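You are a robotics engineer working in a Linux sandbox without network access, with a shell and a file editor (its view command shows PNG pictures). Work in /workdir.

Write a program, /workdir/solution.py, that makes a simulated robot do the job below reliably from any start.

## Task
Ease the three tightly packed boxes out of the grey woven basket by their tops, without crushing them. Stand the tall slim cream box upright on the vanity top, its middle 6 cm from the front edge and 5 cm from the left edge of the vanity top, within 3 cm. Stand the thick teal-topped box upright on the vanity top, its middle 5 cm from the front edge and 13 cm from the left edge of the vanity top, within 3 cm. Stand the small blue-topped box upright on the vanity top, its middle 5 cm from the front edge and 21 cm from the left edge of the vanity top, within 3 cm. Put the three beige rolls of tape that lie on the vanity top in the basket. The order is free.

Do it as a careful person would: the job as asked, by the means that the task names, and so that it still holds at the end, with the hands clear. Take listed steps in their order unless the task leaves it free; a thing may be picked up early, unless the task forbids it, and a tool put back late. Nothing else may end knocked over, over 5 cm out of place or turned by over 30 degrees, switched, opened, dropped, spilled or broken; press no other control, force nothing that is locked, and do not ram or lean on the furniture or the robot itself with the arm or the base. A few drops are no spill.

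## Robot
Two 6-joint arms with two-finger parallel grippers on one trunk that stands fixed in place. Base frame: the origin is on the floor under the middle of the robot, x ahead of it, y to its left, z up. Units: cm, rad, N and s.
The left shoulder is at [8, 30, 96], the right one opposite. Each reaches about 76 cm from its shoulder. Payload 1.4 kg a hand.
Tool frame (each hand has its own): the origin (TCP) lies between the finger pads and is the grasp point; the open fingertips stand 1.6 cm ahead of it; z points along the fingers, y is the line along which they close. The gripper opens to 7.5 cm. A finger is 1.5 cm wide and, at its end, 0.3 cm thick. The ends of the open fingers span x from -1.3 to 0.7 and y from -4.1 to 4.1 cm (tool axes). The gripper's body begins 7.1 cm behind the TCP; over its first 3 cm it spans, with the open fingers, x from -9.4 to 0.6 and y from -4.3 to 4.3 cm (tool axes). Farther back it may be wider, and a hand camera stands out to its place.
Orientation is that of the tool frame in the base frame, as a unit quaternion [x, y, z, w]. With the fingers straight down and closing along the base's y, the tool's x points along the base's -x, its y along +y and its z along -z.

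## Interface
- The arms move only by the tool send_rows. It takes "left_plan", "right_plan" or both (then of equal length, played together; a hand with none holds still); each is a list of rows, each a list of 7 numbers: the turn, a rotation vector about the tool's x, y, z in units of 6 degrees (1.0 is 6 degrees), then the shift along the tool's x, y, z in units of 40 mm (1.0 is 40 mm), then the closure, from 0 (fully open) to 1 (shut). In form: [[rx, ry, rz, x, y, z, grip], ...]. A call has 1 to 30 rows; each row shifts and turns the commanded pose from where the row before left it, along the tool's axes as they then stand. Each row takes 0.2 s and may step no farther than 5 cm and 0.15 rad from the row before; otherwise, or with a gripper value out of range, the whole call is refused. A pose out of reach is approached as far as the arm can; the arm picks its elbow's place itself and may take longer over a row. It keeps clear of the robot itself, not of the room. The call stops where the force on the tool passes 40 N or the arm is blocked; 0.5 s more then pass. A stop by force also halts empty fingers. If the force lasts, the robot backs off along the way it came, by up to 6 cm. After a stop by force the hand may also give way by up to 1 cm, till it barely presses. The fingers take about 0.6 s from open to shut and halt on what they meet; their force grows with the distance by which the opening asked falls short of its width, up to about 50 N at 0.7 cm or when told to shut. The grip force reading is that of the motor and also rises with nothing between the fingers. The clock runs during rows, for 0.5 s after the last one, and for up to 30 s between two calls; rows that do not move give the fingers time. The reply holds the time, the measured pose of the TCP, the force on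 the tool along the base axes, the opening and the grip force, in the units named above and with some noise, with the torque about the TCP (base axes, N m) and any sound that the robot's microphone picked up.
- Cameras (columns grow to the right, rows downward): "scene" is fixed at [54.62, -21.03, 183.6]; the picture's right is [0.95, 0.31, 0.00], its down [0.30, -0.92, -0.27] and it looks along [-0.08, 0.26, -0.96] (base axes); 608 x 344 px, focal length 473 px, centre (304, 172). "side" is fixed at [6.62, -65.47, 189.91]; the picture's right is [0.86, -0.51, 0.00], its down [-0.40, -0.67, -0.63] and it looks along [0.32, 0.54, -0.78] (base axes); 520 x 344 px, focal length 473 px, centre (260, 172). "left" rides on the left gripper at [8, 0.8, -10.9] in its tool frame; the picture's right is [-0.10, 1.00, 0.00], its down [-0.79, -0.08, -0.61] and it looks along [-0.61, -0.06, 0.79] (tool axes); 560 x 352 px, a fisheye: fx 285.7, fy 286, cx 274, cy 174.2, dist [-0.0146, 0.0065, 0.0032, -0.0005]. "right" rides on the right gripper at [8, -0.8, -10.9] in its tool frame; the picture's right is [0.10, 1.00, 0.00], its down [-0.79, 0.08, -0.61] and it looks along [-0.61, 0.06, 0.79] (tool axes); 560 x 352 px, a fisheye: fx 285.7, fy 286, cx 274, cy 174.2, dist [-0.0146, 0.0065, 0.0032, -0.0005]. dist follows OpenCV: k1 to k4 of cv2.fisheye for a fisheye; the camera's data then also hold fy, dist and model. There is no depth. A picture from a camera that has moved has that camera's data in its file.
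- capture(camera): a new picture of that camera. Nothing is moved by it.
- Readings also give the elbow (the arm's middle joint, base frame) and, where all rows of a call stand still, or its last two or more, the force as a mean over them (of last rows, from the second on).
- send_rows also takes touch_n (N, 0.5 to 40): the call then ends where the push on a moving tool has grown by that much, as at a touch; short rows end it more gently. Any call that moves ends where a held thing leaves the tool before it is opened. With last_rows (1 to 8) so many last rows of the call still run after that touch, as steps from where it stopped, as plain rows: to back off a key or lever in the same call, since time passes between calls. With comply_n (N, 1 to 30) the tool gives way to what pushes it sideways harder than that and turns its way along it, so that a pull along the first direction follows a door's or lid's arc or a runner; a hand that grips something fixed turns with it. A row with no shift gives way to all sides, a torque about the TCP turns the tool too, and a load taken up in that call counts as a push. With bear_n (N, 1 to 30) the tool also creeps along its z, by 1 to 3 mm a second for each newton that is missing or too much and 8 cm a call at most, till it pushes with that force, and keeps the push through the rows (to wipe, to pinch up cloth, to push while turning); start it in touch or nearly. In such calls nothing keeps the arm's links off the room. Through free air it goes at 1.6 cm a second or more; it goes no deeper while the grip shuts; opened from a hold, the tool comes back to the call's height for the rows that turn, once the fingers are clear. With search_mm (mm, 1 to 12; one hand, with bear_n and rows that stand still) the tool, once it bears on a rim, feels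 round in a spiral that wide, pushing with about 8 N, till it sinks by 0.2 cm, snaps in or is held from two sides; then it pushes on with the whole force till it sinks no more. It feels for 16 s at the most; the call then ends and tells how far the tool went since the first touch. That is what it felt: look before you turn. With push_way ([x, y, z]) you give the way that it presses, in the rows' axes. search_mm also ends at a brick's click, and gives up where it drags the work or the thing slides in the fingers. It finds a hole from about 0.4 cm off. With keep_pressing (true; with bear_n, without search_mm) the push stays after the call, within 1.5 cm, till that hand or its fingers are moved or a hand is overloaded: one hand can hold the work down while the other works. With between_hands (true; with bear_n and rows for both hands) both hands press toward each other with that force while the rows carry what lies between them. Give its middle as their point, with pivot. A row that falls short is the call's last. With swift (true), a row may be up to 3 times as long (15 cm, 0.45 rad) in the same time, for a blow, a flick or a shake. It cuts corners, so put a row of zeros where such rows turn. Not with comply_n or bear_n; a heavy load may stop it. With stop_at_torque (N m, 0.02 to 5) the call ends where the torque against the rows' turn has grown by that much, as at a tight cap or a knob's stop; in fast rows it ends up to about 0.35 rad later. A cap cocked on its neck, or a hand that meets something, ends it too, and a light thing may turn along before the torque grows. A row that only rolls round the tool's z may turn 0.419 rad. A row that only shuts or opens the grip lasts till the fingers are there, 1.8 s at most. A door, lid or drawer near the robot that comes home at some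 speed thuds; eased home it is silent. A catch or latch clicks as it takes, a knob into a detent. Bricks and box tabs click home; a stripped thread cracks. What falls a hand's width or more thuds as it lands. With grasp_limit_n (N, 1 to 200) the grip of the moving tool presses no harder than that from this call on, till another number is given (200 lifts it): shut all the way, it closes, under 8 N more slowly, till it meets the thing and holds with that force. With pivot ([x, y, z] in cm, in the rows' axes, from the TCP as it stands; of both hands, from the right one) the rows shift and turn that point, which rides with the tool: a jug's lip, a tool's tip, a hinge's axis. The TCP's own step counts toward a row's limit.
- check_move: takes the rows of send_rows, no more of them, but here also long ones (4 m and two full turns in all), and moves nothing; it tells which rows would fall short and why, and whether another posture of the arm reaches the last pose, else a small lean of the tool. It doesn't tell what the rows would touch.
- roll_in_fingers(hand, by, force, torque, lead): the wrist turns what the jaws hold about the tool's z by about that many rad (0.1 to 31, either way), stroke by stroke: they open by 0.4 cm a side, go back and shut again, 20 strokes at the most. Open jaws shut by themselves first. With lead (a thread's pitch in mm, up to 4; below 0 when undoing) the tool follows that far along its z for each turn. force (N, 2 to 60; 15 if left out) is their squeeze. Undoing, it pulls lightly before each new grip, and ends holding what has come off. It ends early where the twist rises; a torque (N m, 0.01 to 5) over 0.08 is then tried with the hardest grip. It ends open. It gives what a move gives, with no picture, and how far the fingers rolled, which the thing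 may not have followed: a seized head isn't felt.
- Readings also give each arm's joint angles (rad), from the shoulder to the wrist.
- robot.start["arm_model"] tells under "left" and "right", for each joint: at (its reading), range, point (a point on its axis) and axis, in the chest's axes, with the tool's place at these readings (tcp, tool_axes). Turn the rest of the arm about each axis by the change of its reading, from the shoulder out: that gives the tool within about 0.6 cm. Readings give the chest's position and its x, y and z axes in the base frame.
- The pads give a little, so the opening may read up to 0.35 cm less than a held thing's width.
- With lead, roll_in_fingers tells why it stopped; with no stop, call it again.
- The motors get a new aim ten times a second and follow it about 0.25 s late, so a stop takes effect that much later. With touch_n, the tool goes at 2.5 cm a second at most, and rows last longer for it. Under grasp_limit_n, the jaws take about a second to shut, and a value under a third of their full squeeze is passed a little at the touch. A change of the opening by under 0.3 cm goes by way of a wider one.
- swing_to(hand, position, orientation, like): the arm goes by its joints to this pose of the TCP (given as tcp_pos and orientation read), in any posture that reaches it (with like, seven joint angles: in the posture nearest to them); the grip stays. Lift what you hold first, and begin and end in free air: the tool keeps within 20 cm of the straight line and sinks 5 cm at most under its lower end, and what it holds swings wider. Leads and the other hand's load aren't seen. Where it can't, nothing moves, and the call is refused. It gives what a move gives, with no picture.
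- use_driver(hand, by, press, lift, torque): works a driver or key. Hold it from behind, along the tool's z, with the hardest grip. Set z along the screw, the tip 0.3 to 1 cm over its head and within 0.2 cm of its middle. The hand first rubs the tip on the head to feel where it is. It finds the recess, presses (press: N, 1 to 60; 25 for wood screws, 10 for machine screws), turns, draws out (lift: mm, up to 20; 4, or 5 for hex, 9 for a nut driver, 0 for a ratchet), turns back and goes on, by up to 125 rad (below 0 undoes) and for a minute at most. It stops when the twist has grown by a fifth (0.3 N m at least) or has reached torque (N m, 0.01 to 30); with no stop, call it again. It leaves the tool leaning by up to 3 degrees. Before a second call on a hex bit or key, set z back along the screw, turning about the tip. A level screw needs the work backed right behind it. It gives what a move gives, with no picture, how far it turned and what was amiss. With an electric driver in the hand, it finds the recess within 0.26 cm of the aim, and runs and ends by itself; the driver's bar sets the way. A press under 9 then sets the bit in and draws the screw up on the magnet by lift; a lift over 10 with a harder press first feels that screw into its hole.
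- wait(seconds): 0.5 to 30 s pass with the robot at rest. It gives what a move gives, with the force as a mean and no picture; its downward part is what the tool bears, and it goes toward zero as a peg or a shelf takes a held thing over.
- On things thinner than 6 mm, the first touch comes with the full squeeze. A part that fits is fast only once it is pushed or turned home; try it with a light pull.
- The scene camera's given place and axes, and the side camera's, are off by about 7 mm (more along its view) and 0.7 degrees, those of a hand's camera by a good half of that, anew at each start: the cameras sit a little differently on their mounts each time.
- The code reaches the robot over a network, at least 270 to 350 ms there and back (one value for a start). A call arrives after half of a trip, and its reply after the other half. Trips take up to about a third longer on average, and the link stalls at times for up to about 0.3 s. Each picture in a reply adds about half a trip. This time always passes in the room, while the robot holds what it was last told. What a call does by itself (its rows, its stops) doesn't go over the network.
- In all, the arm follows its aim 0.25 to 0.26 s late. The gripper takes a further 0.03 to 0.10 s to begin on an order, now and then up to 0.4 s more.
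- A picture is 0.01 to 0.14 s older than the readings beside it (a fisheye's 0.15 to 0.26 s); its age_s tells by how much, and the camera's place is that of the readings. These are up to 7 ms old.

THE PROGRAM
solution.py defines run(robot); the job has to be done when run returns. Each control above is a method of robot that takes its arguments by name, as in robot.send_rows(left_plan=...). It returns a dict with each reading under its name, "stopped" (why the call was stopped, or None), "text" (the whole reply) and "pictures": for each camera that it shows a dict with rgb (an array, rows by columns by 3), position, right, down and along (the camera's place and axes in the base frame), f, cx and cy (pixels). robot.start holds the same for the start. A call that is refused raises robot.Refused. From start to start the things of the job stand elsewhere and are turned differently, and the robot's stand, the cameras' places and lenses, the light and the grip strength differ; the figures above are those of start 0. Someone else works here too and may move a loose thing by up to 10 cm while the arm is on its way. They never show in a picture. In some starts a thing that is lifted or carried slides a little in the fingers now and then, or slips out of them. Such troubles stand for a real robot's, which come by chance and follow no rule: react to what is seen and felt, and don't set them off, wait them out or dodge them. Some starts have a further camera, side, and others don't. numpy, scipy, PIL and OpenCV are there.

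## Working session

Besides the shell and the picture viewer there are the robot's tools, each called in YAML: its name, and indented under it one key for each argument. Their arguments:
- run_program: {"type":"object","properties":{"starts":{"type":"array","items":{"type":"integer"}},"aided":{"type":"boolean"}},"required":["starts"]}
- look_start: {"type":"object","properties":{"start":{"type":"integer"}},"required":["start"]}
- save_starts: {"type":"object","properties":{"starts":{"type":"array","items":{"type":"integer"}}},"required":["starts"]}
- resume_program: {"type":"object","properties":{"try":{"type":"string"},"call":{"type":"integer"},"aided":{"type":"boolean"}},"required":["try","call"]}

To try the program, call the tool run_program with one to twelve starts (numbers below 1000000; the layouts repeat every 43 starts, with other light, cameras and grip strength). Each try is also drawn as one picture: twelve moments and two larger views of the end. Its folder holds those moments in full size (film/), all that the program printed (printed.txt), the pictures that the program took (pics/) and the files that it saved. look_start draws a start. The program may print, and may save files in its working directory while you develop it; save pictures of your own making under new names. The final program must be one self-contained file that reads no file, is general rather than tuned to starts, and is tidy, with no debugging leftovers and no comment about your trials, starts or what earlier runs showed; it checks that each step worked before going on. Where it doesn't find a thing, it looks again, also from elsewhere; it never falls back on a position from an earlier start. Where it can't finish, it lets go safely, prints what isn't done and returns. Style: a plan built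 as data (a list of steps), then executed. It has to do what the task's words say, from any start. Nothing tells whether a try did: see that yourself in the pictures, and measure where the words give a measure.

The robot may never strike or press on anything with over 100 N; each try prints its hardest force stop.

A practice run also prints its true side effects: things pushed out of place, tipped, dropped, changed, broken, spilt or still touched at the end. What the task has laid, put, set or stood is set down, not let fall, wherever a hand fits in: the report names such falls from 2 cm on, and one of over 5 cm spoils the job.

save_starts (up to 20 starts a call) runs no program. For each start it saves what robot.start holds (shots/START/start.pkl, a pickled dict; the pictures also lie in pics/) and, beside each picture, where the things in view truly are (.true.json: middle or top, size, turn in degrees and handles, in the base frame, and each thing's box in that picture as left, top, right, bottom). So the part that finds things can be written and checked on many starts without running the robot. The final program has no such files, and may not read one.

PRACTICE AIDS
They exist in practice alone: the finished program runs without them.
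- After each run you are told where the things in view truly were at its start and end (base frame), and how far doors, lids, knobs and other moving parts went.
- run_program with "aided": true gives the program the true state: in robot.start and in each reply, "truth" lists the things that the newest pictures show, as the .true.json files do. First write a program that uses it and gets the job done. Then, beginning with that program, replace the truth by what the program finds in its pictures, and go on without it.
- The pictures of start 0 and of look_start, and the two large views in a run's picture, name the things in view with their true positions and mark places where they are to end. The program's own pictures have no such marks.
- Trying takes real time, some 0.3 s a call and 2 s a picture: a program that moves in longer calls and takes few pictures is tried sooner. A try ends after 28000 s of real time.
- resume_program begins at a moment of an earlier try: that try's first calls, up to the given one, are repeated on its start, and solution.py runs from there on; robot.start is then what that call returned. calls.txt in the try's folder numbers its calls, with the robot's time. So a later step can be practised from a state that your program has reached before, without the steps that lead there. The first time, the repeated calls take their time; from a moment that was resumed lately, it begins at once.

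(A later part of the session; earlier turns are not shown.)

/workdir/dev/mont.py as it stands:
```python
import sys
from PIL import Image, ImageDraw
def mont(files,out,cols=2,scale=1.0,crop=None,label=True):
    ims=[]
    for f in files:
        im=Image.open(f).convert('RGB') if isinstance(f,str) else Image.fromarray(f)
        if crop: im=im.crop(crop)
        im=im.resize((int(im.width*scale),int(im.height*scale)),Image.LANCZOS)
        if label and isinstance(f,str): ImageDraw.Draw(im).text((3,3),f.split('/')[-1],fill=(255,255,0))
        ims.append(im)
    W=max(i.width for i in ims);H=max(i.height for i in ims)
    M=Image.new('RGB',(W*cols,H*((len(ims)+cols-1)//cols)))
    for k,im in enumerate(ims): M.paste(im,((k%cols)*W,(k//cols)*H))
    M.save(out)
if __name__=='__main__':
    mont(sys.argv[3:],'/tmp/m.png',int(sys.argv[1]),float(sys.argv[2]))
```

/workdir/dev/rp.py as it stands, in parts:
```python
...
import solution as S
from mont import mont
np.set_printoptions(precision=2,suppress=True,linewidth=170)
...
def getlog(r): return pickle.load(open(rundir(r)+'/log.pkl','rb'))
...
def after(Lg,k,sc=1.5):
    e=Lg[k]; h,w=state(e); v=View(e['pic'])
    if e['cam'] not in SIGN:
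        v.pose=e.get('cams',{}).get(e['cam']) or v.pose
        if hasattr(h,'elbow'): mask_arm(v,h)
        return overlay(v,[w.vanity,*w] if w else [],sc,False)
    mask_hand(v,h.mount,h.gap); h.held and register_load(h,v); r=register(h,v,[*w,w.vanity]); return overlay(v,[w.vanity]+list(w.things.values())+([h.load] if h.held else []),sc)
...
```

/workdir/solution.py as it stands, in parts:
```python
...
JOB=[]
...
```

run_program:
  starts: [18,4,12]
  aided: true

```text
start 18: the program ran to its end; ended at 299 s after 192 calls; force stops 0; side effects: none; picture: runs/021_start18/film.png
truly, at the start (base frame, cm): scent refill box middle [72.2, 12.7, 94.5], turned 0.0 degrees; vanity top left end top [71.0, 18.5, 85.0], turned -90.0 degrees; cotton buds box middle [72.2, 17.1, 92.8], turned 0.0 degrees; gauze box middle [72.2, 9.8, 90.3], turned 0.0 degrees; plaster tape roll middle [65.5, 4.0, 85.8], turned -90.0 degrees; woven basket middle [72.2, 14.0, 89.4], turned -90.0 degrees; plaster tape roll middle [59.7, 3.0, 85.8], turned -90.0 degrees; plaster tape roll middle [60.9, -3.9, 85.8], turned -1.0 degrees; hand cream sachet middle [70.0, -55.0, 85.2], turned -90.0 degrees; squeezed toothpaste tube middle [61.9, -64.0, 85.9], turned -90.0 degrees; hand brush middle [50.2, 58.2, 74.8], turned -90.0 degrees; dustpan middle [53.2, 58.2, 73.6], turned -90.0 degrees; candle glass middle [64.8, 45.8, 111.7], turned -90.0 degrees; room spray bottle middle [65.4, 33.3, 117.9], turned -160.0 degrees; squeezed toothpaste tube cap middle [68.8, -64.0, 86.7], turned -90.0 degrees
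truly, at the end (base frame, cm): scent refill box middle [63.4, 25.0, 94.1], turned 5.0 degrees; vanity top left end top [71.0, 18.5, 85.0], turned -90.0 degrees; cotton buds box middle [61.8, 18.2, 92.4], turned -1.0 degrees; gauze box middle [61.4, 10.2, 89.9], turned -1.0 degrees; plaster tape roll middle [76.2, 11.3, 87.8], turned -84.0 degrees; woven basket middle [72.3, 13.3, 89.4], turned -89.0 degrees; plaster tape roll middle [70.6, 11.9, 87.8], turned -69.0 degrees; plaster tape roll middle [71.7, 11.9, 86.2], turned 71.0 degrees; room spray bottle middle [65.4, 33.3, 117.9], turned -160.0 degrees; spray trigger middle [64.5, 35.8, 123.8], turned to -0.0 degrees (shut 0.0, open 22.0); candle glass middle [64.8, 45.8, 111.7], turned -90.0 degrees; squeezed toothpaste tube middle [61.9, -64.0, 85.9], turned -90.0 degrees
truly, parts that move: spray trigger turns from 0 (shut) to 22 (open) degrees: -0 at the start, -0 to -0 on the way, -0 at the end; soap dispenser pump slides from 0 (shut) to 14 (open) mm: -0 at the start, -0 to -0 on the way, -0 at the end; first aid tin lid turns from 0 (shut) to 100 (open) degrees: -0 at the start, -0 to -0 on the way, -0 at the end; heater stop valve turns from 0 (shut) to 90 (open) degrees: 90 at the start, 90 to 90 on the way, 90 at the end; basin tap lever turns from 0 (shut) to 25 (open) degrees: -0 at the start, -0 to -0 on the way, -0 at the end; left vanity door turns from 0 (shut) to 88 (open) degrees: 0 at the start, 0 to 0 on the way, 0 at the end

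start 4: the program ran to its end; ended at 675 s after 522 calls; force stops 0; side effects: none; picture: runs/021_start4/film.png
truly, at the start (base frame, cm): scent refill box middle [62.2, 6.2, 94.5], turned 0.0 degrees; vanity top left end top [61.0, 13.5, 85.0], turned -90.0 degrees; cotton buds box middle [62.2, 10.6, 92.8], turned 0.0 degrees; gauze box middle [62.2, 3.3, 90.3], turned 0.0 degrees; plaster tape roll middle [55.5, -2.5, 85.8], turned -90.0 degrees; woven basket middle [62.2, 7.5, 89.4], turned -90.0 degrees; plaster tape roll middle [49.7, -3.5, 85.8], turned -90.0 degrees; plaster tape roll middle [50.9, -10.7, 85.8], turned -179.0 degrees; hand brush middle [40.2, 53.2, 74.8], turned -90.0 degrees; dustpan middle [43.2, 53.2, 73.6], turned -90.0 degrees; hand cream sachet middle [60.0, -60.0, 85.2], turned -90.0 degrees; squeezed toothpaste tube middle [51.9, -69.0, 85.9], turned -90.0 degrees; candle glass middle [54.8, 40.8, 111.7], turned -90.0 degrees; squeezed toothpaste tube cap middle [58.8, -69.0, 86.7], turned -90.0 degrees; first aid tin middle [51.2, 51.8, 111.1], turned -90.0 degrees
truly, at the end (base frame, cm): scent refill box middle [53.4, 19.8, 94.1], turned 3.0 degrees; vanity top left end top [61.0, 13.5, 85.0], turned -90.0 degrees; cotton buds box middle [50.4, 12.4, 92.4], turned 0.0 degrees; gauze box middle [49.9, 4.7, 89.9], turned -1.0 degrees; plaster tape roll middle [55.5, -2.5, 85.8], turned -90.0 degrees; woven basket middle [62.1, 7.3, 89.4], turned -90.0 degrees; plaster tape roll middle [64.2, 7.6, 86.2], turned -37.0 degrees; plaster tape roll middle [50.9, -10.7, 85.8], turned -179.0 degrees; room spray bottle middle [55.4, 28.3, 117.9], turned -160.0 degrees; spray trigger middle [54.5, 30.8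, 123.8], turned to -0.0 degrees (shut 0.0, open 22.0); squeezed toothpaste tube middle [51.9, -69.0, 85.9], turned -90.0 degrees; hand cream sachet middle [60.0, -60.0, 85.2], turned -90.0 degrees; candle glass middle [54.8, 40.8, 111.7], turned -90.0 degrees; squeezed toothpaste tube cap middle [58.8, -69.0, 86.7], turned -90.0 degrees
truly, parts that move: first aid tin lid turns from 0 (shut) to 100 (open) degrees: -0 at the start, -0 to -0 on the way, -0 at the end; spray trigger turns from 0 (shut) to 22 (open) degrees: -0 at the start, -0 to -0 on the way, -0 at the end; soap dispenser pump slides from 0 (shut) to 14 (open) mm: -0 at the start, -0 to -0 on the way, -0 at the end; left vanity door turns from 0 (shut) to 88 (open) degrees: 0 at the start, 0 to 0 on the way, 0 at the end; basin tap lever turns from 0 (shut) to 25 (open) degrees: -0 at the start, -0 to -0 on the way, -0 at the end; basin tap heat collar turns from 45 (shut) to -45 (open) degrees: 0 at the start, 0 to 0 on the way, 0 at the end
put roll 2 of 3 in the basket: the roll 3 is not where it was
put roll 2 of 3 in the basket: the roll 3 is not where it was
put roll 2 of 3 in the basket: the roll 3 is not where it was
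put roll 3 of 3 in the basket: the roll 3 is not where it was
put roll 3 of 3 in the basket: the roll 3 is not where it was
put roll 3 of 3 in the basket: the roll 3 is not where it was
put roll 2 of 3 in the basket: the roll 3 is not where it was
put roll 2 of 3 in the basket: the roll 3 is not where it was
put roll 2 of 3 in the basket: the roll 3 is not where it was
put roll 3 of 3 in the basket: the roll 3 is not where it was
put roll 3 of 3 in the basket: the roll 3 is not where it was
put roll 3 of 3 in the basket: the roll 3 is not where it was
put roll 2 of 3 in the basket: the roll 3 is not where it was
put roll 2 of 3 in the basket: the roll 3 is not where it was
put roll 2 of 3 in the basket: the roll 3 is not where it was
put roll 3 of 3 in the basket: the roll 3 is not where it was
put roll 3 of 3 in the basket: the roll 3 is not where it was
put roll 3 of 3 in the basket: the roll 3 is not where it was
not done: put roll 2 of 3 in the basket
not done: put roll 3 of 3 in the basket

start 12: the program ran to its end; ended at 515 s after 365 calls; force stops 0; side effects: none; picture: runs/021_start12/film.png
truly, at the start (base frame, cm): scent refill box middle [72.2, 1.2, 94.5], turned 0.0 degrees; vanity top left end top [71.0, 8.5, 85.0], turned -90.0 degrees; cotton buds box middle [72.2, 5.6, 92.8], turned 0.0 degrees; gauze box middle [72.2, -1.7, 90.3], turned 0.0 degrees; plaster tape roll middle [65.5, -7.5, 85.8], turned -90.0 degrees; woven basket middle [72.2, 2.5, 89.4], turned -90.0 degrees; plaster tape roll middle [59.7, -8.5, 85.8], turned -90.0 degrees; plaster tape roll middle [59.0, -16.2, 85.8], turned -180.0 degrees; hand brush middle [50.2, 48.2, 74.8], turned -90.0 degrees; dustpan middle [53.2, 48.2, 73.6], turned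 -90.0 degrees; candle glass middle [64.8, 35.8, 111.7], turned -90.0 degrees; first aid tin middle [61.2, 46.8, 111.1], turned -90.0 degrees; first aid tin lid middle [61.2, 46.8, 115.5], turned to -0.0 degrees (shut 0.0, open 100.0); room spray bottle middle [65.4, 23.3, 117.9], turned -160.0 degrees
truly, at the end (base frame, cm): scent refill box middle [63.8, 14.0, 94.1], turned 4.0 degrees; vanity top left end top [71.0, 8.5, 85.0], turned -90.0 degrees; cotton buds box middle [62.1, 7.4, 92.4], turned 0.0 degrees; gauze box middle [72.1, -2.1, 90.3], turned 0.0 degrees; plaster tape roll middle [69.7, 1.5, 87.7], turned -21.0 degrees; woven basket middle [72.0, 2.7, 89.4], turned -90.0 degrees; plaster tape roll middle [69.6, 5.6, 86.2], turned -60.0 degrees; plaster tape roll middle [73.8, 3.0, 87.0], turned 162.0 degrees; room spray bottle middle [65.4, 23.3, 117.9], turned -160.0 degrees; spray trigger middle [64.5, 25.8, 123.8], turned to -0.0 degrees (shut 0.0, open 22.0); candle glass middle [64.8, 35.8, 111.7], turned -90.0 degrees
truly, parts that move: first aid tin lid turns from 0 (shut) to 100 (open) degrees: -0 at the start, -0 to -0 on the way, -0 at the end; spray trigger turns from 0 (shut) to 22 (open) degrees: -0 at the start, -0 to -0 on the way, -0 at the end; soap dispenser pump slides from 0 (shut) to 14 (open) mm: -0 at the start, -0 to -0 on the way, -0 at the end; green purge knob turns from 0 (shut) to 90 (open) degrees: 0 at the start, 0 to 0 on the way, 0 at the end; heater stop valve turns from 0 (shut) to 90 (open) degrees: 90 at the start, 90 to 90 on the way, 90 at the end; left vanity door turns from 0 (shut) to 88 (open) degrees: 0 at the start, 0 to 0 on the way, 0 at the end; basin tap lever turns from 0 (shut) to 25 (open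) degrees: -0 at the start, -0 to -0 on the way, -0 at the end; basin tap heat collar turns from 45 (shut) to -45 (open) degrees: 0 at the start, 0 to 0 on the way, 0 at the end
stand the teal box 5 cm from the front edge and 13 cm from the left edge: a move was stopped: stopped in row 7 (left hand): the held thing left the tool; the commanded pose is now the measured one
stand the blue box 5 cm from the front edge and 21 cm from the left edge: the blue is not where it was
stand the blue box 5 cm from the front edge and 21 cm from the left edge: the blue is not where it was
stand the blue box 5 cm from the front edge and 21 cm from the left edge: the blue is not where it was
stand the blue box 5 cm from the front edge and 21 cm from the left edge: the blue is not where it was
stand the blue box 5 cm from the front edge and 21 cm from the left edge: the blue is not where it was
stand the blue box 5 cm from the front edge and 21 cm from the left edge: the blue is not where it was
stand the blue box 5 cm from the front edge and 21 cm from the left edge: the blue is not where it was
stand the blue box 5 cm from the front edge and 21 cm from the left edge: the blue is not where it was
stand the blue box 5 cm from the front edge and 21 cm from the left edge: the blue is not where it was
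not done: stand the blue box 5 cm from the front edge and 21 cm from the left edge
```

```bash
cd /workdir; ./lg 021_start18; grep look runs/021_start18/log.txt | cut -c1-70 | awk 'NR%2'; head -75 runs/021_start4/log.txt | grep -v plan_roll | cut -c1-170 | tail -62
```

```text
#### /workdir/runs/021_start18
    seek roll 1 0.83 [64.9 5.3 85.8] 0
    seek roll 2 0.81 [60.3 -2.5 85.8] 0
    seek roll 3 0.77 [59.1 4.3 85.8] 0
  survey shift [-0.6 1.3 0.0] F,L off [-0.1 -0.1] ['scene', 'side'] [] 6s
== stand_box cream t12
  plan_box (75, 0.5, 3.0) 0.4s
  take cream gap 2.94
    move [70.5 13.7 103.0] left [0.19 -0.11 0.86] gap 2.94 {'speed': 0.8}
      ~cream [72.1, 12.8, 99.8] 0.0 1
    move [70.5 13.7 112.3] left [-0.01 -0.05 1.46] gap 2.94 {'speed': 0.8}
      ~cream [71.8, 12.7, 103.8] 0.0 1
      ~cream [72.2, 12.7, 105.1] 0.0 1
    move [59.4 12.7 112.7] left [-0.16 -0.01 -0.92] gap 2.94 {'speed': 1.2}
      ~cream [63.0, 24.6, 97.0] 6.0 1
      ~cream [63.1, 25.1, 94.9] 5.0 1
    move [61.5 26.1 100.3] left [-0.10 0.03 -0.98] gap 2.94 {'speed': 0.4, 'free': False}
      ~cream [63.4, 25.1, 94.1] 5.0 1
== stand_box teal t66
  plan_box (72, 1.5, 3.0) 0.4s
  take teal gap 5.3
    move [71.6 18.5 104.4] left [-0.03 -0.14 0.75] gap 5.3 {'speed': 0.8}
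      ~teal [72.1, 17.1, 98.0] 0.0 1
      ~teal [72.1, 17.2, 102.9] 0.0 0
      ~teal [72.1, 17.2, 104.2] 0.0 0
      ~teal [61.4, 17.7, 95.3] -1.0 0
      ~teal [61.7, 18.2, 93.5] -1.0 0
      ~teal [61.8, 18.2, 92.4] -1.0 0
== stand_box blue t115
  plan_box (69, 0.5, 1.1) 0.5s
  take blue gap 2.33
      ~blue [72.0, 9.7, 96.2] 0.0 1
      ~blue [71.3, 10.0, 100.9] 0.0 2
      ~blue [61.2, 10.1, 92.7] -1.0 3
      ~blue [61.0, 10.4, 90.6] -1.0 3
    move [60.0 11.5 94.4] left [-0.30 0.19 -0.75] gap 2.33 {'speed': 0.4, 'free': False}
      ~blue [61.5, 10.2, 90.0] -1.0 2
      ~blue [61.4, 10.2, 89.9] -1.0 0
== stow_roll t168
  take roll 2 gap 5.12
      ~roll [70.1, 11.3, 96.2] 20
    load 0.38 depth 2.1 tilt -14 off[0.0 0.4 0.8] 0.1s
    move [68.9 12.8 97.3] left [0.06 -0.05 0.93] gap 5.12 {'speed': 1.0}
== stow_roll t218
      ~basket [72.1, 13.7, 89.4] -89.0 0
      ~roll [71.6, 12.2, 86.2] 0
  take roll 3 gap 5.12
      ~roll [70.5, 11.8, 96.3] 15
    load 0.60 depth 1.9 tilt -11 off[-0.0 0.1 0.3] 0.1s
== stow_roll t251
      ~roll [70.6, 12.2, 87.8] 0
  take roll 1 gap 4.96
      ~roll [71.8, 11.5, 96.4] 10
    load 0.58 depth 2.1 tilt -9 off[0.2 0.4 0.3] 0.1s
    move [72.1 12.6 97.1] left [-0.24 0.20 -1.80] gap 4.96 {'speed': 1.0}
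    move [72.1 12.6 97.1] left [0.02 -0.11 1.32] gap 4.96 {'speed': 1.0}
    move [72.1 12.6 95.1] left [-0.22 0.13 0.83] gap 4.96 {'speed': 0.7}
    move [72.1 12.6 97.1] left [0.01 -0.11 -0.93] gap 5.86 {'speed': 1.0}
== overview t288
      ~roll [76.2, 11.3, 87.8] 90
      ~basket [72.3, 13.3, 89.4] -89.0 0
      ~roll [71.7, 11.9, 86.2] 0
end t 296.2
  look#1 t12 at [46.8 13.8 103.6] err [-0.4 1.5 -1.3] [3.3 4.7 0.1]  t
  look#6 t23 at [65.2 13.7 106.6] err [-0.1 1.5 -2.4] [3.4 4.7 0.1]  t
  look#8 t29 at [70.5 13.6 101.7] err [0.0 1.4 -2.4] [3.0 4.3 -0.1]  t
  look#10 t39 at [70.5 13.7 110.8] err [-0.1 1.5 -2.4] [3.1 4.5 -0.0] 
  look#12 t51 at [61.4 25.7 104.2] err [-0.2 1.2 -2.3] [2.2 4.3 -0.2] 
  look#15 t61 at [61.6 26.3 101.3] err [-0.1 1.3 -2.2] [2.1 4.4 -0.0] 
  look#18 t71 at [66.7 18.6 103.6] err [0.1 1.5 -2.3] [2.5 4.6 -0.1]  
  look#20 t80 at [71.7 18.7 98.3] err [-0.0 2.0 -2.4] [2.4 4.1 -0.1]  
  look#22 t91 at [71.5 18.4 108.5] err [-0.1 1.7 -2.5] [2.1 4.7 -0.1] 
  look#24 t100 at [60.8 18.7 100.8] err [-0.1 1.3 -2.3] [2.3 4.5 -0.2]
  look#27 t110 at [61.2 19.3 97.9] err [-0.1 1.4 -2.3] [2.4 4.5 -0.2] 
  look#30 t121 at [65.2 11.1 101.0] err [-0.1 1.6 -2.3] [3.1 4.5 -0.2]
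  look#32 t131 at [70.6 11.1 95.0] err [0.1 2.1 -2.5] [3.1 4.8 -0.4]  
  look#34 t144 at [70.6 10.8 101.5] err [-0.0 1.8 -2.4] [3.1 4.6 -0.2]
  look#36 t153 at [60.2 11.1 98.0] err [0.1 1.7 -2.2] [3.3 4.4 -0.3]  
  look#39 t163 at [60.4 11.3 95.3] err [0.1 1.7 -2.2] [3.4 4.3 -0.3]  
  look#42 t176 at [57.9 0.3 94.1] err [0.0 2.3 -1.9] [3.1 4.5 0.1]  bt
  look#44 t186 at [60.0 -2.3 86.7] err [0.0 2.6 -2.0] [2.8 3.9 -0.3]  
  look#46 t205 at [68.7 12.7 97.9] err [0.0 2.6 -1.9] [2.8 3.9 -0.3]  
  look#50 t227 at [57.3 4.0 89.7] err [-0.2 2.0 -1.8] [3.4 4.3 -0.4]  
  look#52 t243 at [69.3 12.9 97.3] err [-0.1 2.0 -1.9] [3.1 4.2 -0.2] 
  look#56 t260 at [63.0 4.7 89.4] err [0.2 2.2 -2.1] [3.5 4.6 -0.3]  b
  look#58 t275 at [70.3 12.4 97.0] err [0.1 2.0 -2.1] [3.4 4.7 -0.1]  
  look#5 t20 at [55.5 7.2 106.6] err [-0.7 1.4 -1.2] [2.8 1.4 0.5]  tl:0.59 cm:0.45
  look#6 t23 at [58.6 7.5 104.1] err [-0.7 1.4 -1.2] [2.6 1.2 0.6]  tl:0.74 cm:0.61 be:0.48
  look#7 t25 at [61.0 7.6 101.8] err [-0.6 1.5 -1.2] [2.5 1.5 0.5]  tl:0.70 cm:0.69 be:0.58 bt:0.52
  take cream gap 2.93
    move [61.0 7.6 103.2] left [0.23 -0.09 0.84] gap 2.93 {'speed': 0.8}
      ~cream [62.2, 6.2, 99.7] -1.0 0
    load 0.68 depth 2.6 tilt 0 off[0.2 -0.0 0.2] 0.2s
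  look#8 t32 at [60.9 7.6 107.5] err [-0.6 1.5 -1.3] [2.6 1.2 0.5]  tl:0.71
      ~cream [62.2, 6.1, 104.9] -1.0 0
    load 0.69 depth 2.6 tilt 0 off[0.3 0.1 -0.0] 0.1s
  look#9 t35 at [61.0 7.6 112.6] err [-0.6 1.5 -1.3] [2.6 1.2 0.5] 
      ~cream [62.2, 6.2, 106.1] 0.0 0
    load 0.68 depth 2.6 tilt 0 off[0.2 -0.1 0.0] 0.1s
  look#10 t37 at [60.9 7.5 113.9] err [-0.6 1.5 -1.3] [2.6 1.2 0.5] 
      ~cream [52.4, 19.9, 96.8] 5.0 1
    load 0.70 depth 2.7 tilt 1 off[0.5 0.2 -0.1] 0.1s
  look#11 t45 at [51.2 21.3 104.7] err [-0.8 1.2 -1.0] [2.3 1.5 0.4]  tl:0.69 be:0.60 bt:0.35
      ~cream [52.8, 20.3, 94.9] 6.0 1
    load 0.70 depth 2.6 tilt -0 off[0.1 -0.2 0.2] 0.1s
  look#13 t48 at [51.4 21.7 102.8] err [-0.8 1.4 -1.1] [2.1 1.3 0.4]  tl:0.71 be:0.60 bt:0.42
    move [51.5 21.4 101.0] left [-0.25 0.02 -0.92] gap 2.93 {'speed': 0.4, 'free': False}
      ~cream [53.2, 20.0, 94.2] 5.0 1
    load 0.68 depth 2.7 tilt -1 off[0.2 -0.2 0.1] 0.1s
  look#14 t55 at [51.8 21.5 102.0] err [-0.7 1.5 -1.1] [2.1 1.3 0.5]  tl:0.68 be:0.61 bt:0.45
      ~cream [53.4, 19.7, 94.1] 4.0 0
  look#15 t59 at [47.9 21.2 105.9] err [-0.7 1.5 -1.1] [2.3 1.5 0.4]  tl:0.64 be:0.59 bt:0.38 cm:0.43
== stand_box teal t59
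  plan_box (66, 0.5, 4.0) 0.6s
  look#17 t65 at [55.9 12.1 102.7] err [-0.5 1.6 -1.1] [2.4 1.6 0.6]  tl:0.70 be:0.63 bt:0.51 cm:0.65
  look#18 t68 at [58.6 12.2 99.6] err [-0.6 1.6 -1.1] [2.1 1.5 0.5]  tl:0.70 be:0.66 bt:0.45 cm:0.71
  look#19 t73 at [60.8 12.2 97.3] err [-0.6 1.7 -1.2] [2.2 1.5 0.4]  tl:0.70 be:0.63 bt:0.57 cm:0.70
  look#20 t75 at [60.9 12.3 97.4] err [-0.5 1.9 -1.2] [2.2 1.5 0.5]  tl:0.70 be:0.67 bt:0.58 cm:0.68
  take teal gap 5.3
    move [61.0 12.3 99.0] left [0.19 -0.16 1.16] gap 5.3 {'speed': 0.8}
    move [61.0 12.3 103.3] left [0.14 -0.12 0.75] gap 5.3 {'speed': 0.8}
      ~teal [61.9, 10.8, 97.6] 0.0 2
      ~blue [61.9, 3.5, 90.3] 0.0 0
      ~basket [61.9, 7.7, 89.4] -90.0 0
    load 0.83 depth 4.1 tilt 2 off[0.3 0.2 0.1] 0.1s
  look#21 t82 at [60.8 12.3 102.5] err [-0.5 1.8 -1.2] [2.1 1.9 0.4]  be:0.70 bt:0.59 cm:0.74
      ~teal [62.2, 10.9, 102.6] 0.0 0
    load 0.84 depth 3.9 tilt -0 off[0.2 0.1 0.1] 0.2s
  look#22 t85 at [61.0 12.4 107.5] err [-0.6 1.7 -1.1] [1.9 1.9 0.4]  cm:0.69
      ~teal [62.2, 10.9, 104.6] 0.0 0
    load 0.84 depth 4.0 tilt 1 off[0.2 -0.0 0.1] 0.1s
  look#23 t87 at [60.9 12.4 109.5] err [-0.6 1.8 -1.1] [2.1 1.7 0.4]  cm:0.52
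      ~teal [51.6, 12.8, 94.9] -1.0 1
    load 0.76 depth 3.3 tilt -1 off[-0.0 0.2 -0.2] 0.1s
  look#24 t94 at [50.1 14.2 100.3] err [-0.8 1.5 -1.0] [2.1 1.5 0.4]  be:0.54 bt:0.54 r1:0.59 cm:0.57
      ~teal [51.9, 12.9, 93.6] -1.0 1
    load 0.82 depth 3.4 tilt -1 off[0.1 -0.0 0.1] 0.1s
  look#26 t96 at [50.5 14.4 99.1] err [-0.8 1.5 -1.1] [2.1 1.8 0.5]  be:0.54 bt:0.49 r1:0.70 cm:0.59
    move [50.3 14.5 96.9] left [-0.33 0.10 -0.98] gap 5.28 {'speed': 0.4, 'free': False}
      ~teal [52.1, 13.1, 92.5] 0.0 1
    load 0.82 depth 3.4 tilt -1 off[0.0 -0.1 0.0] 0.1s
  look#27 t105 at [50.7 14.4 97.9] err [-0.8 1.5 -1.1] [2.3 1.6 0.4]  be:0.40 bt:0.52 r1:0.67 cm:0.57
  look#28 t109 at [46.9 14.6 101.9] err [-0.7 1.6 -1.1] [2.0 1.6 0.4]  be:0.56 bt:0.45 cm:0.51 tl:0.64
== stand_box blue t109
  plan_box (60, 0.5, 1.1) 0.7s
  look#30 t116 at [55.9 4.6 101.0] err [-0.6 1.6 -1.0] [2.1 1.7 0.3]  be:0.62 bt:0.51 cm:0.65 tl:0.69
  look#31 t119 at [58.6 4.7 97.4] err [-0.7 1.6 -1.1] [2.4 1.7 0.3]  be:0.59 bt:0.56 tl:0.67
  look#32 t124 at [60.8 4.9 95.3] err [-0.7 1.8 -1.3] [2.1 2.5 0.2]  be:0.49 bt:0.61 tl:0.71
```

```bash
cd /workdir; grep look runs/021_start18/log.txt | tail -1 | cut -c1-120;  grep -n -A32 "^== stow_roll" runs/021_start4/log.txt | head -58 | grep -v plan_roll | cut -c1-170; echo; grep -A48 "^== stand_box teal" runs/021_start12/log.txt | head -28| cut -c1-170;  grep -A12 "^== stand_box blue" runs/021_start12/log.txt | head -12| cut -c1-170
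```

```text
  look#62 t296 at [44.6 11.8 107.2] err [0.1 1.8 -1.7] [3.2 4.4 -0.2]  bt:0.37 cm:0.70 tl:0.71 be:0.76 vy:0.18
95:== stow_roll t157
99-  look#42 t162 at [45.5 -0.8 93.4] err [-0.3 1.9 -1.1] [2.6 1.1 0.7]  bt:0.51 r1:0.68 r2:0.56 r3:0.58 tl:0.71 be:0.64 vy:0.30
100-  look#43 t165 at [46.9 -1.6 89.4] err [-0.5 1.8 -1.2] [2.6 1.2 0.5]  bt:0.46 r1:0.60 r2:0.56 r3:0.55 tl:0.76 be:0.59 vy:0.32
101-  look#44 t169 at [48.6 -1.8 86.8] err [-0.2 2.1 -1.2] [2.7 1.3 0.5]  bt:0.23 r2:0.46 r3:0.23 tl:0.54 be:0.63 vy:0.61
102-  look#45 t174 at [48.1 -1.9 86.7] err [-0.3 2.0 -1.3] [2.8 1.2 0.2]  r2:0.42 r3:0.24 tl:0.60 be:0.65 vy:0.63
103-  take roll 2 gap 4.78
104-  plan_drop [0.0 -0.5 93.6] az 30 tilt 62
105-      ~roll [62.6, 7.0, 96.9] 1
106-    load 0.54 depth 1.4 tilt -2 off[0.1 0.2 -0.6] 0.1s
107-  look#46 t186 at [61.0 8.0 97.8] err [-0.6 1.6 -0.7] [2.6 1.8 0.5]  bt:0.46 tl:0.76 be:0.76
108-  plan_drop [1.1 -0.4 93.2] az 30 tilt 62
109:== stow_roll t199
112-      ~basket [62.1, 7.3, 89.4] -90.0 0
113-      ~roll [64.2, 7.6, 86.2] 0
114-  look#49 t206 at [46.9 -7.4 92.6] err [-0.1 1.9 -1.4] [2.7 1.0 0.6]  bt:0.45 r1:0.58 r3:0.64 be:0.58
115-  look#50 t208 at [47.9 -8.7 89.3] err [-0.3 1.8 -1.4] [2.9 1.1 0.3]  bt:0.53 r1:0.38 r3:0.51 be:0.54 vy:0.48
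116-  look#51 t210 at [49.1 -8.7 86.9] err [-0.1 1.9 -1.0] [2.2 1.8 0.0]  bt:0.46 be:0.48 vy:0.53
117-   TROUBLE in stow_roll the roll 3 is not where it was
118-== recover t210
119-== overview t213
120-  look#54 t218 at [33.3 5.6 107.4] err [-0.5 1.8 -0.5] [2.8 1.1 0.1]  bt:0.37 r1:0.54 r3:0.58 cm:0.70 tl:0.75 be:0.78 vy:0.23
121:== stow_roll t218
124-  look#58 t225 at [46.6 -7.6 92.5] err [-0.2 1.7 -1.4] [2.9 0.8 0.3]  bt:0.49 r1:0.58 r3:0.67 be:0.60
125-  look#59 t228 at [48.1 -8.3 89.0] err [-0.2 1.8 -1.4] [3.0 1.0 0.3]  bt:0.56 r3:0.54 be:0.56 vy:0.50
126-  look#60 t232 at [49.4 -8.7 86.8] err [0.0 2.0 -1.1] [2.9 1.9 -0.1]  bt:0.41 be:0.44 vy:0.56
127-   TROUBLE in stow_roll the roll 3 is not where it was
128-== recover t232
129-== overview t235
130-  look#63 t240 at [33.0 5.5 107.4] err [-0.5 1.8 -0.6] [2.8 1.1 0.2]  bt:0.38 r1:0.55 r3:0.59 cm:0.71 tl:0.75 be:0.77 vy:0.22
131:== stow_roll t240
134-  look#67 t248 at [46.4 -7.5 92.3] err [-0.2 1.7 -1.4] [2.9 0.8 0.3]  bt:0.46 r1:0.58 r3:0.66 tl:0.44 be:0.59
135-  look#68 t250 at [48.1 -8.4 89.2] err [-0.2 1.8 -1.5] [3.0 1.0 0.2]  bt:0.57 r3:0.51 be:0.55 vy:0.52
136-  look#69 t254 at [49.3 -8.7 86.8] err [-0.1 1.9 -1.0] [2.3 1.7 -0.1]  bt:0.44 be:0.45 vy:0.53
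137-   TROUBLE in stow_roll the roll 3 is not where it was
138-== recover t254
139-== overview t257
140-  look#72 t262 at [33.2 5.7 107.3] err [-0.4 2.0 -0.6] [2.8 1.1 0.3]  bt:0.40 r1:0.55 r3:0.58 cm:0.70 tl:0.74 be:0.77 vy:0.23
141:== stow_roll t262
144-  look#76 t269 at [46.4 -7.6 92.8] err [-0.2 1.7 -1.4] [2.9 1.0 0.3]  bt:0.49 r1:0.50 r3:0.62 be:0.58
145-  look#77 t272 at [48.1 -8.4 89.1] err [-0.2 1.8 -1.5] [3.0 1.0 0.2]  bt:0.54 r3:0.57 be:0.57 vy:0.52
146-  look#78 t276 at [49.4 -8.6 86.8] err [0.0 2.1 -1.1] [3.0 1.8 -0.1]  bt:0.43 be:0.41 vy:0.55
147-   TROUBLE in stow_roll the roll 3 is not where it was
148-== recover t276
149-== overview t278
150-  look#81 t284 at [32.9 5.6 107.3] err [-0.4 1.9 -0.6] [2.9 1.1 0.2]  bt:0.41 r1:0.56 r3:0.58 cm:0.71 tl:0.76 be:0.77 vy:0.27
151:== stow_roll t284

== stand_box teal t69
  plan_box (81, 0.5, 4.0) 0.2s
  look#19 t74 at [64.8 4.1 102.6] err [-0.7 -1.4 -1.0] [0.1 1.6 0.6]  tl:0.69 be:0.70 bt:0.42 cm:0.66[-0.3 0.5]
  look#20 t79 at [68.2 4.2 99.1] err [-0.7 -1.4 -1.1] [0.2 1.4 0.3]  tl:0.64 be:0.64 bt:0.60 cm:0.70[-0.3 0.5]
  look#21 t81 at [70.4 4.2 97.1] err [-0.7 -1.4 -1.1] [0.4 1.1 0.3]  tl:0.74[-0.1 0.5] be:0.51 bt:0.58 cm:0.75[-0.3 0.5]
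  take teal gap 5.3
    move [70.5 4.2 98.3] left [0.04 -0.01 0.97] gap 5.3 {'speed': 0.8}
   STOP 88.9 stopped in row 7 (left hand): the held thing left the tool; the commanded pose is now the measured one
   TROUBLE in move a move was stopped: stopped in row 7 (left hand): the held thing left the tool; the commanded pose is now the measured one
   TROUBLE in stand_box a move was stopped: stopped in row 7 (left hand): the held thing left the tool; the commanded pose is now the measured one
== recover t89
== overview t92
    seek teal 0.72 [71.3 3.9 92.4] 0
  look#24 t99 at [45.2 -2.1 107.9] err [-0.8 -1.1 -0.5] [0.6 1.1 1.1]  be:0.61 bt:0.44 r1:0.60 r2:0.58 r3:0.61 cm:0.56 tl:0.64 vy:0.21
== stand_box teal t99
  plan_box (81, 0.5, 1.7) 0.3s
  look#28 t108 at [65.1 4.1 104.6] err [-0.6 -1.4 -1.0] [0.2 1.5 0.5]  be:0.60 cm:0.66 tl:0.58
  look#29 t111 at [68.1 4.1 101.7] err [-0.6 -1.4 -1.1] [0.1 1.4 0.5]  be:0.69 bt:0.54 cm:0.77 tl:0.66
  look#30 t117 at [70.2 3.8 99.6] err [-0.6 -1.3 -1.1] [0.1 1.4 0.4]  be:0.71 bt:0.53 cm:0.76 tl:0.68
  look#31 t122 at [70.3 3.7 99.8] err [-0.6 -1.5 -1.2] [0.2 1.4 0.4]  be:0.71 bt:0.51 cm:0.75 tl:0.69
  look#32 t127 at [70.2 4.0 99.2] err [-0.6 -1.3 -1.2] [0.2 1.4 0.4]  be:0.66 bt:0.55 cm:0.76 tl:0.65
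  look#33 t132 at [70.2 3.8 99.5] err [-0.6 -1.3 -1.1] [0.2 1.4 0.4]  be:0.69 bt:0.53 cm:0.76 tl:0.68
  take teal gap 5.34
    move [70.2 3.8 100.7] left [0.08 -0.11 1.03] gap 5.34 {'speed': 0.8}
    move [70.2 3.8 105.1] left [0.08 -0.06 2.12] gap 5.34 {'speed': 0.8}
      ~teal [71.9, 5.6, 96.2] -1.0 2
    load 0.82 depth 2.0 tilt -2 off[0.1 0.3 0.2] 0.1s
  look#34 t139 at [70.1 3.8 102.9] err [-0.6 -1.4 -1.2] [0.2 1.8 0.5]  be:0.75 bt:0.48 cm:0.79
== stand_box blue t166
  plan_box (87, -0.7, 1.1) 0.2s
  look#43 t171 at [63.8 -3.6 100.4] err [-0.6 -1.6 -1.1] [0.5 1.6 0.5]  be:0.33 bt:0.58 tl:0.66
  look#44 t175 at [67.0 -3.3 97.1] err [-0.6 -1.6 -1.2] [0.5 1.5 0.6]  be:0.46[0.1 0.5] bt:0.58 tl:0.77
  look#45 t180 at [69.0 -3.2 94.8] err [-0.6 -1.4 -1.2] [0.5 1.6 0.7]  bt:0.29 r2:0.69 tl:0.72
   TROUBLE in stand_box the blue is not where it was
== recover t180
== overview t183
      ~blue [72.0, -1.5, 90.3] 0.0 0
  look#48 t190 at [45.0 -1.7 107.6] err [-0.8 -1.2 -0.5] [0.7 1.2 1.2]  be:0.56 bt:0.39 r1:0.55 r2:0.57 r3:0.61 cm:0.66 tl:0.72 vy:0.26
== stand_box blue t190
  plan_box (87, -0.7, 1.1) 0.2s
```

```bash
cd /workdir; cat > /tmp/t2.py <<'E'
import sys; sys.path[:0]=['/workdir/dev']
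from rp import *
import solution as S
S.JOB.append(type('J',(),dict(robot=type('R',(),dict(truth=[],t=0))))())
a=getlog('021_start4'); b=getlog('021_start12')
mont([after(a,50,1.3),after(a,51,1.3),after(b,44,1.3),after(b,45,1.3)],'/tmp/m.png',2)
E
python /tmp/t2.py; sed -i "s/^from mont import mont/from mont import mont\nS.JOB.append(type('J',(),dict(robot=type('R',(),dict(truth=[],t=0))))())/" dev/rp.py
```

```text
(no output)
```

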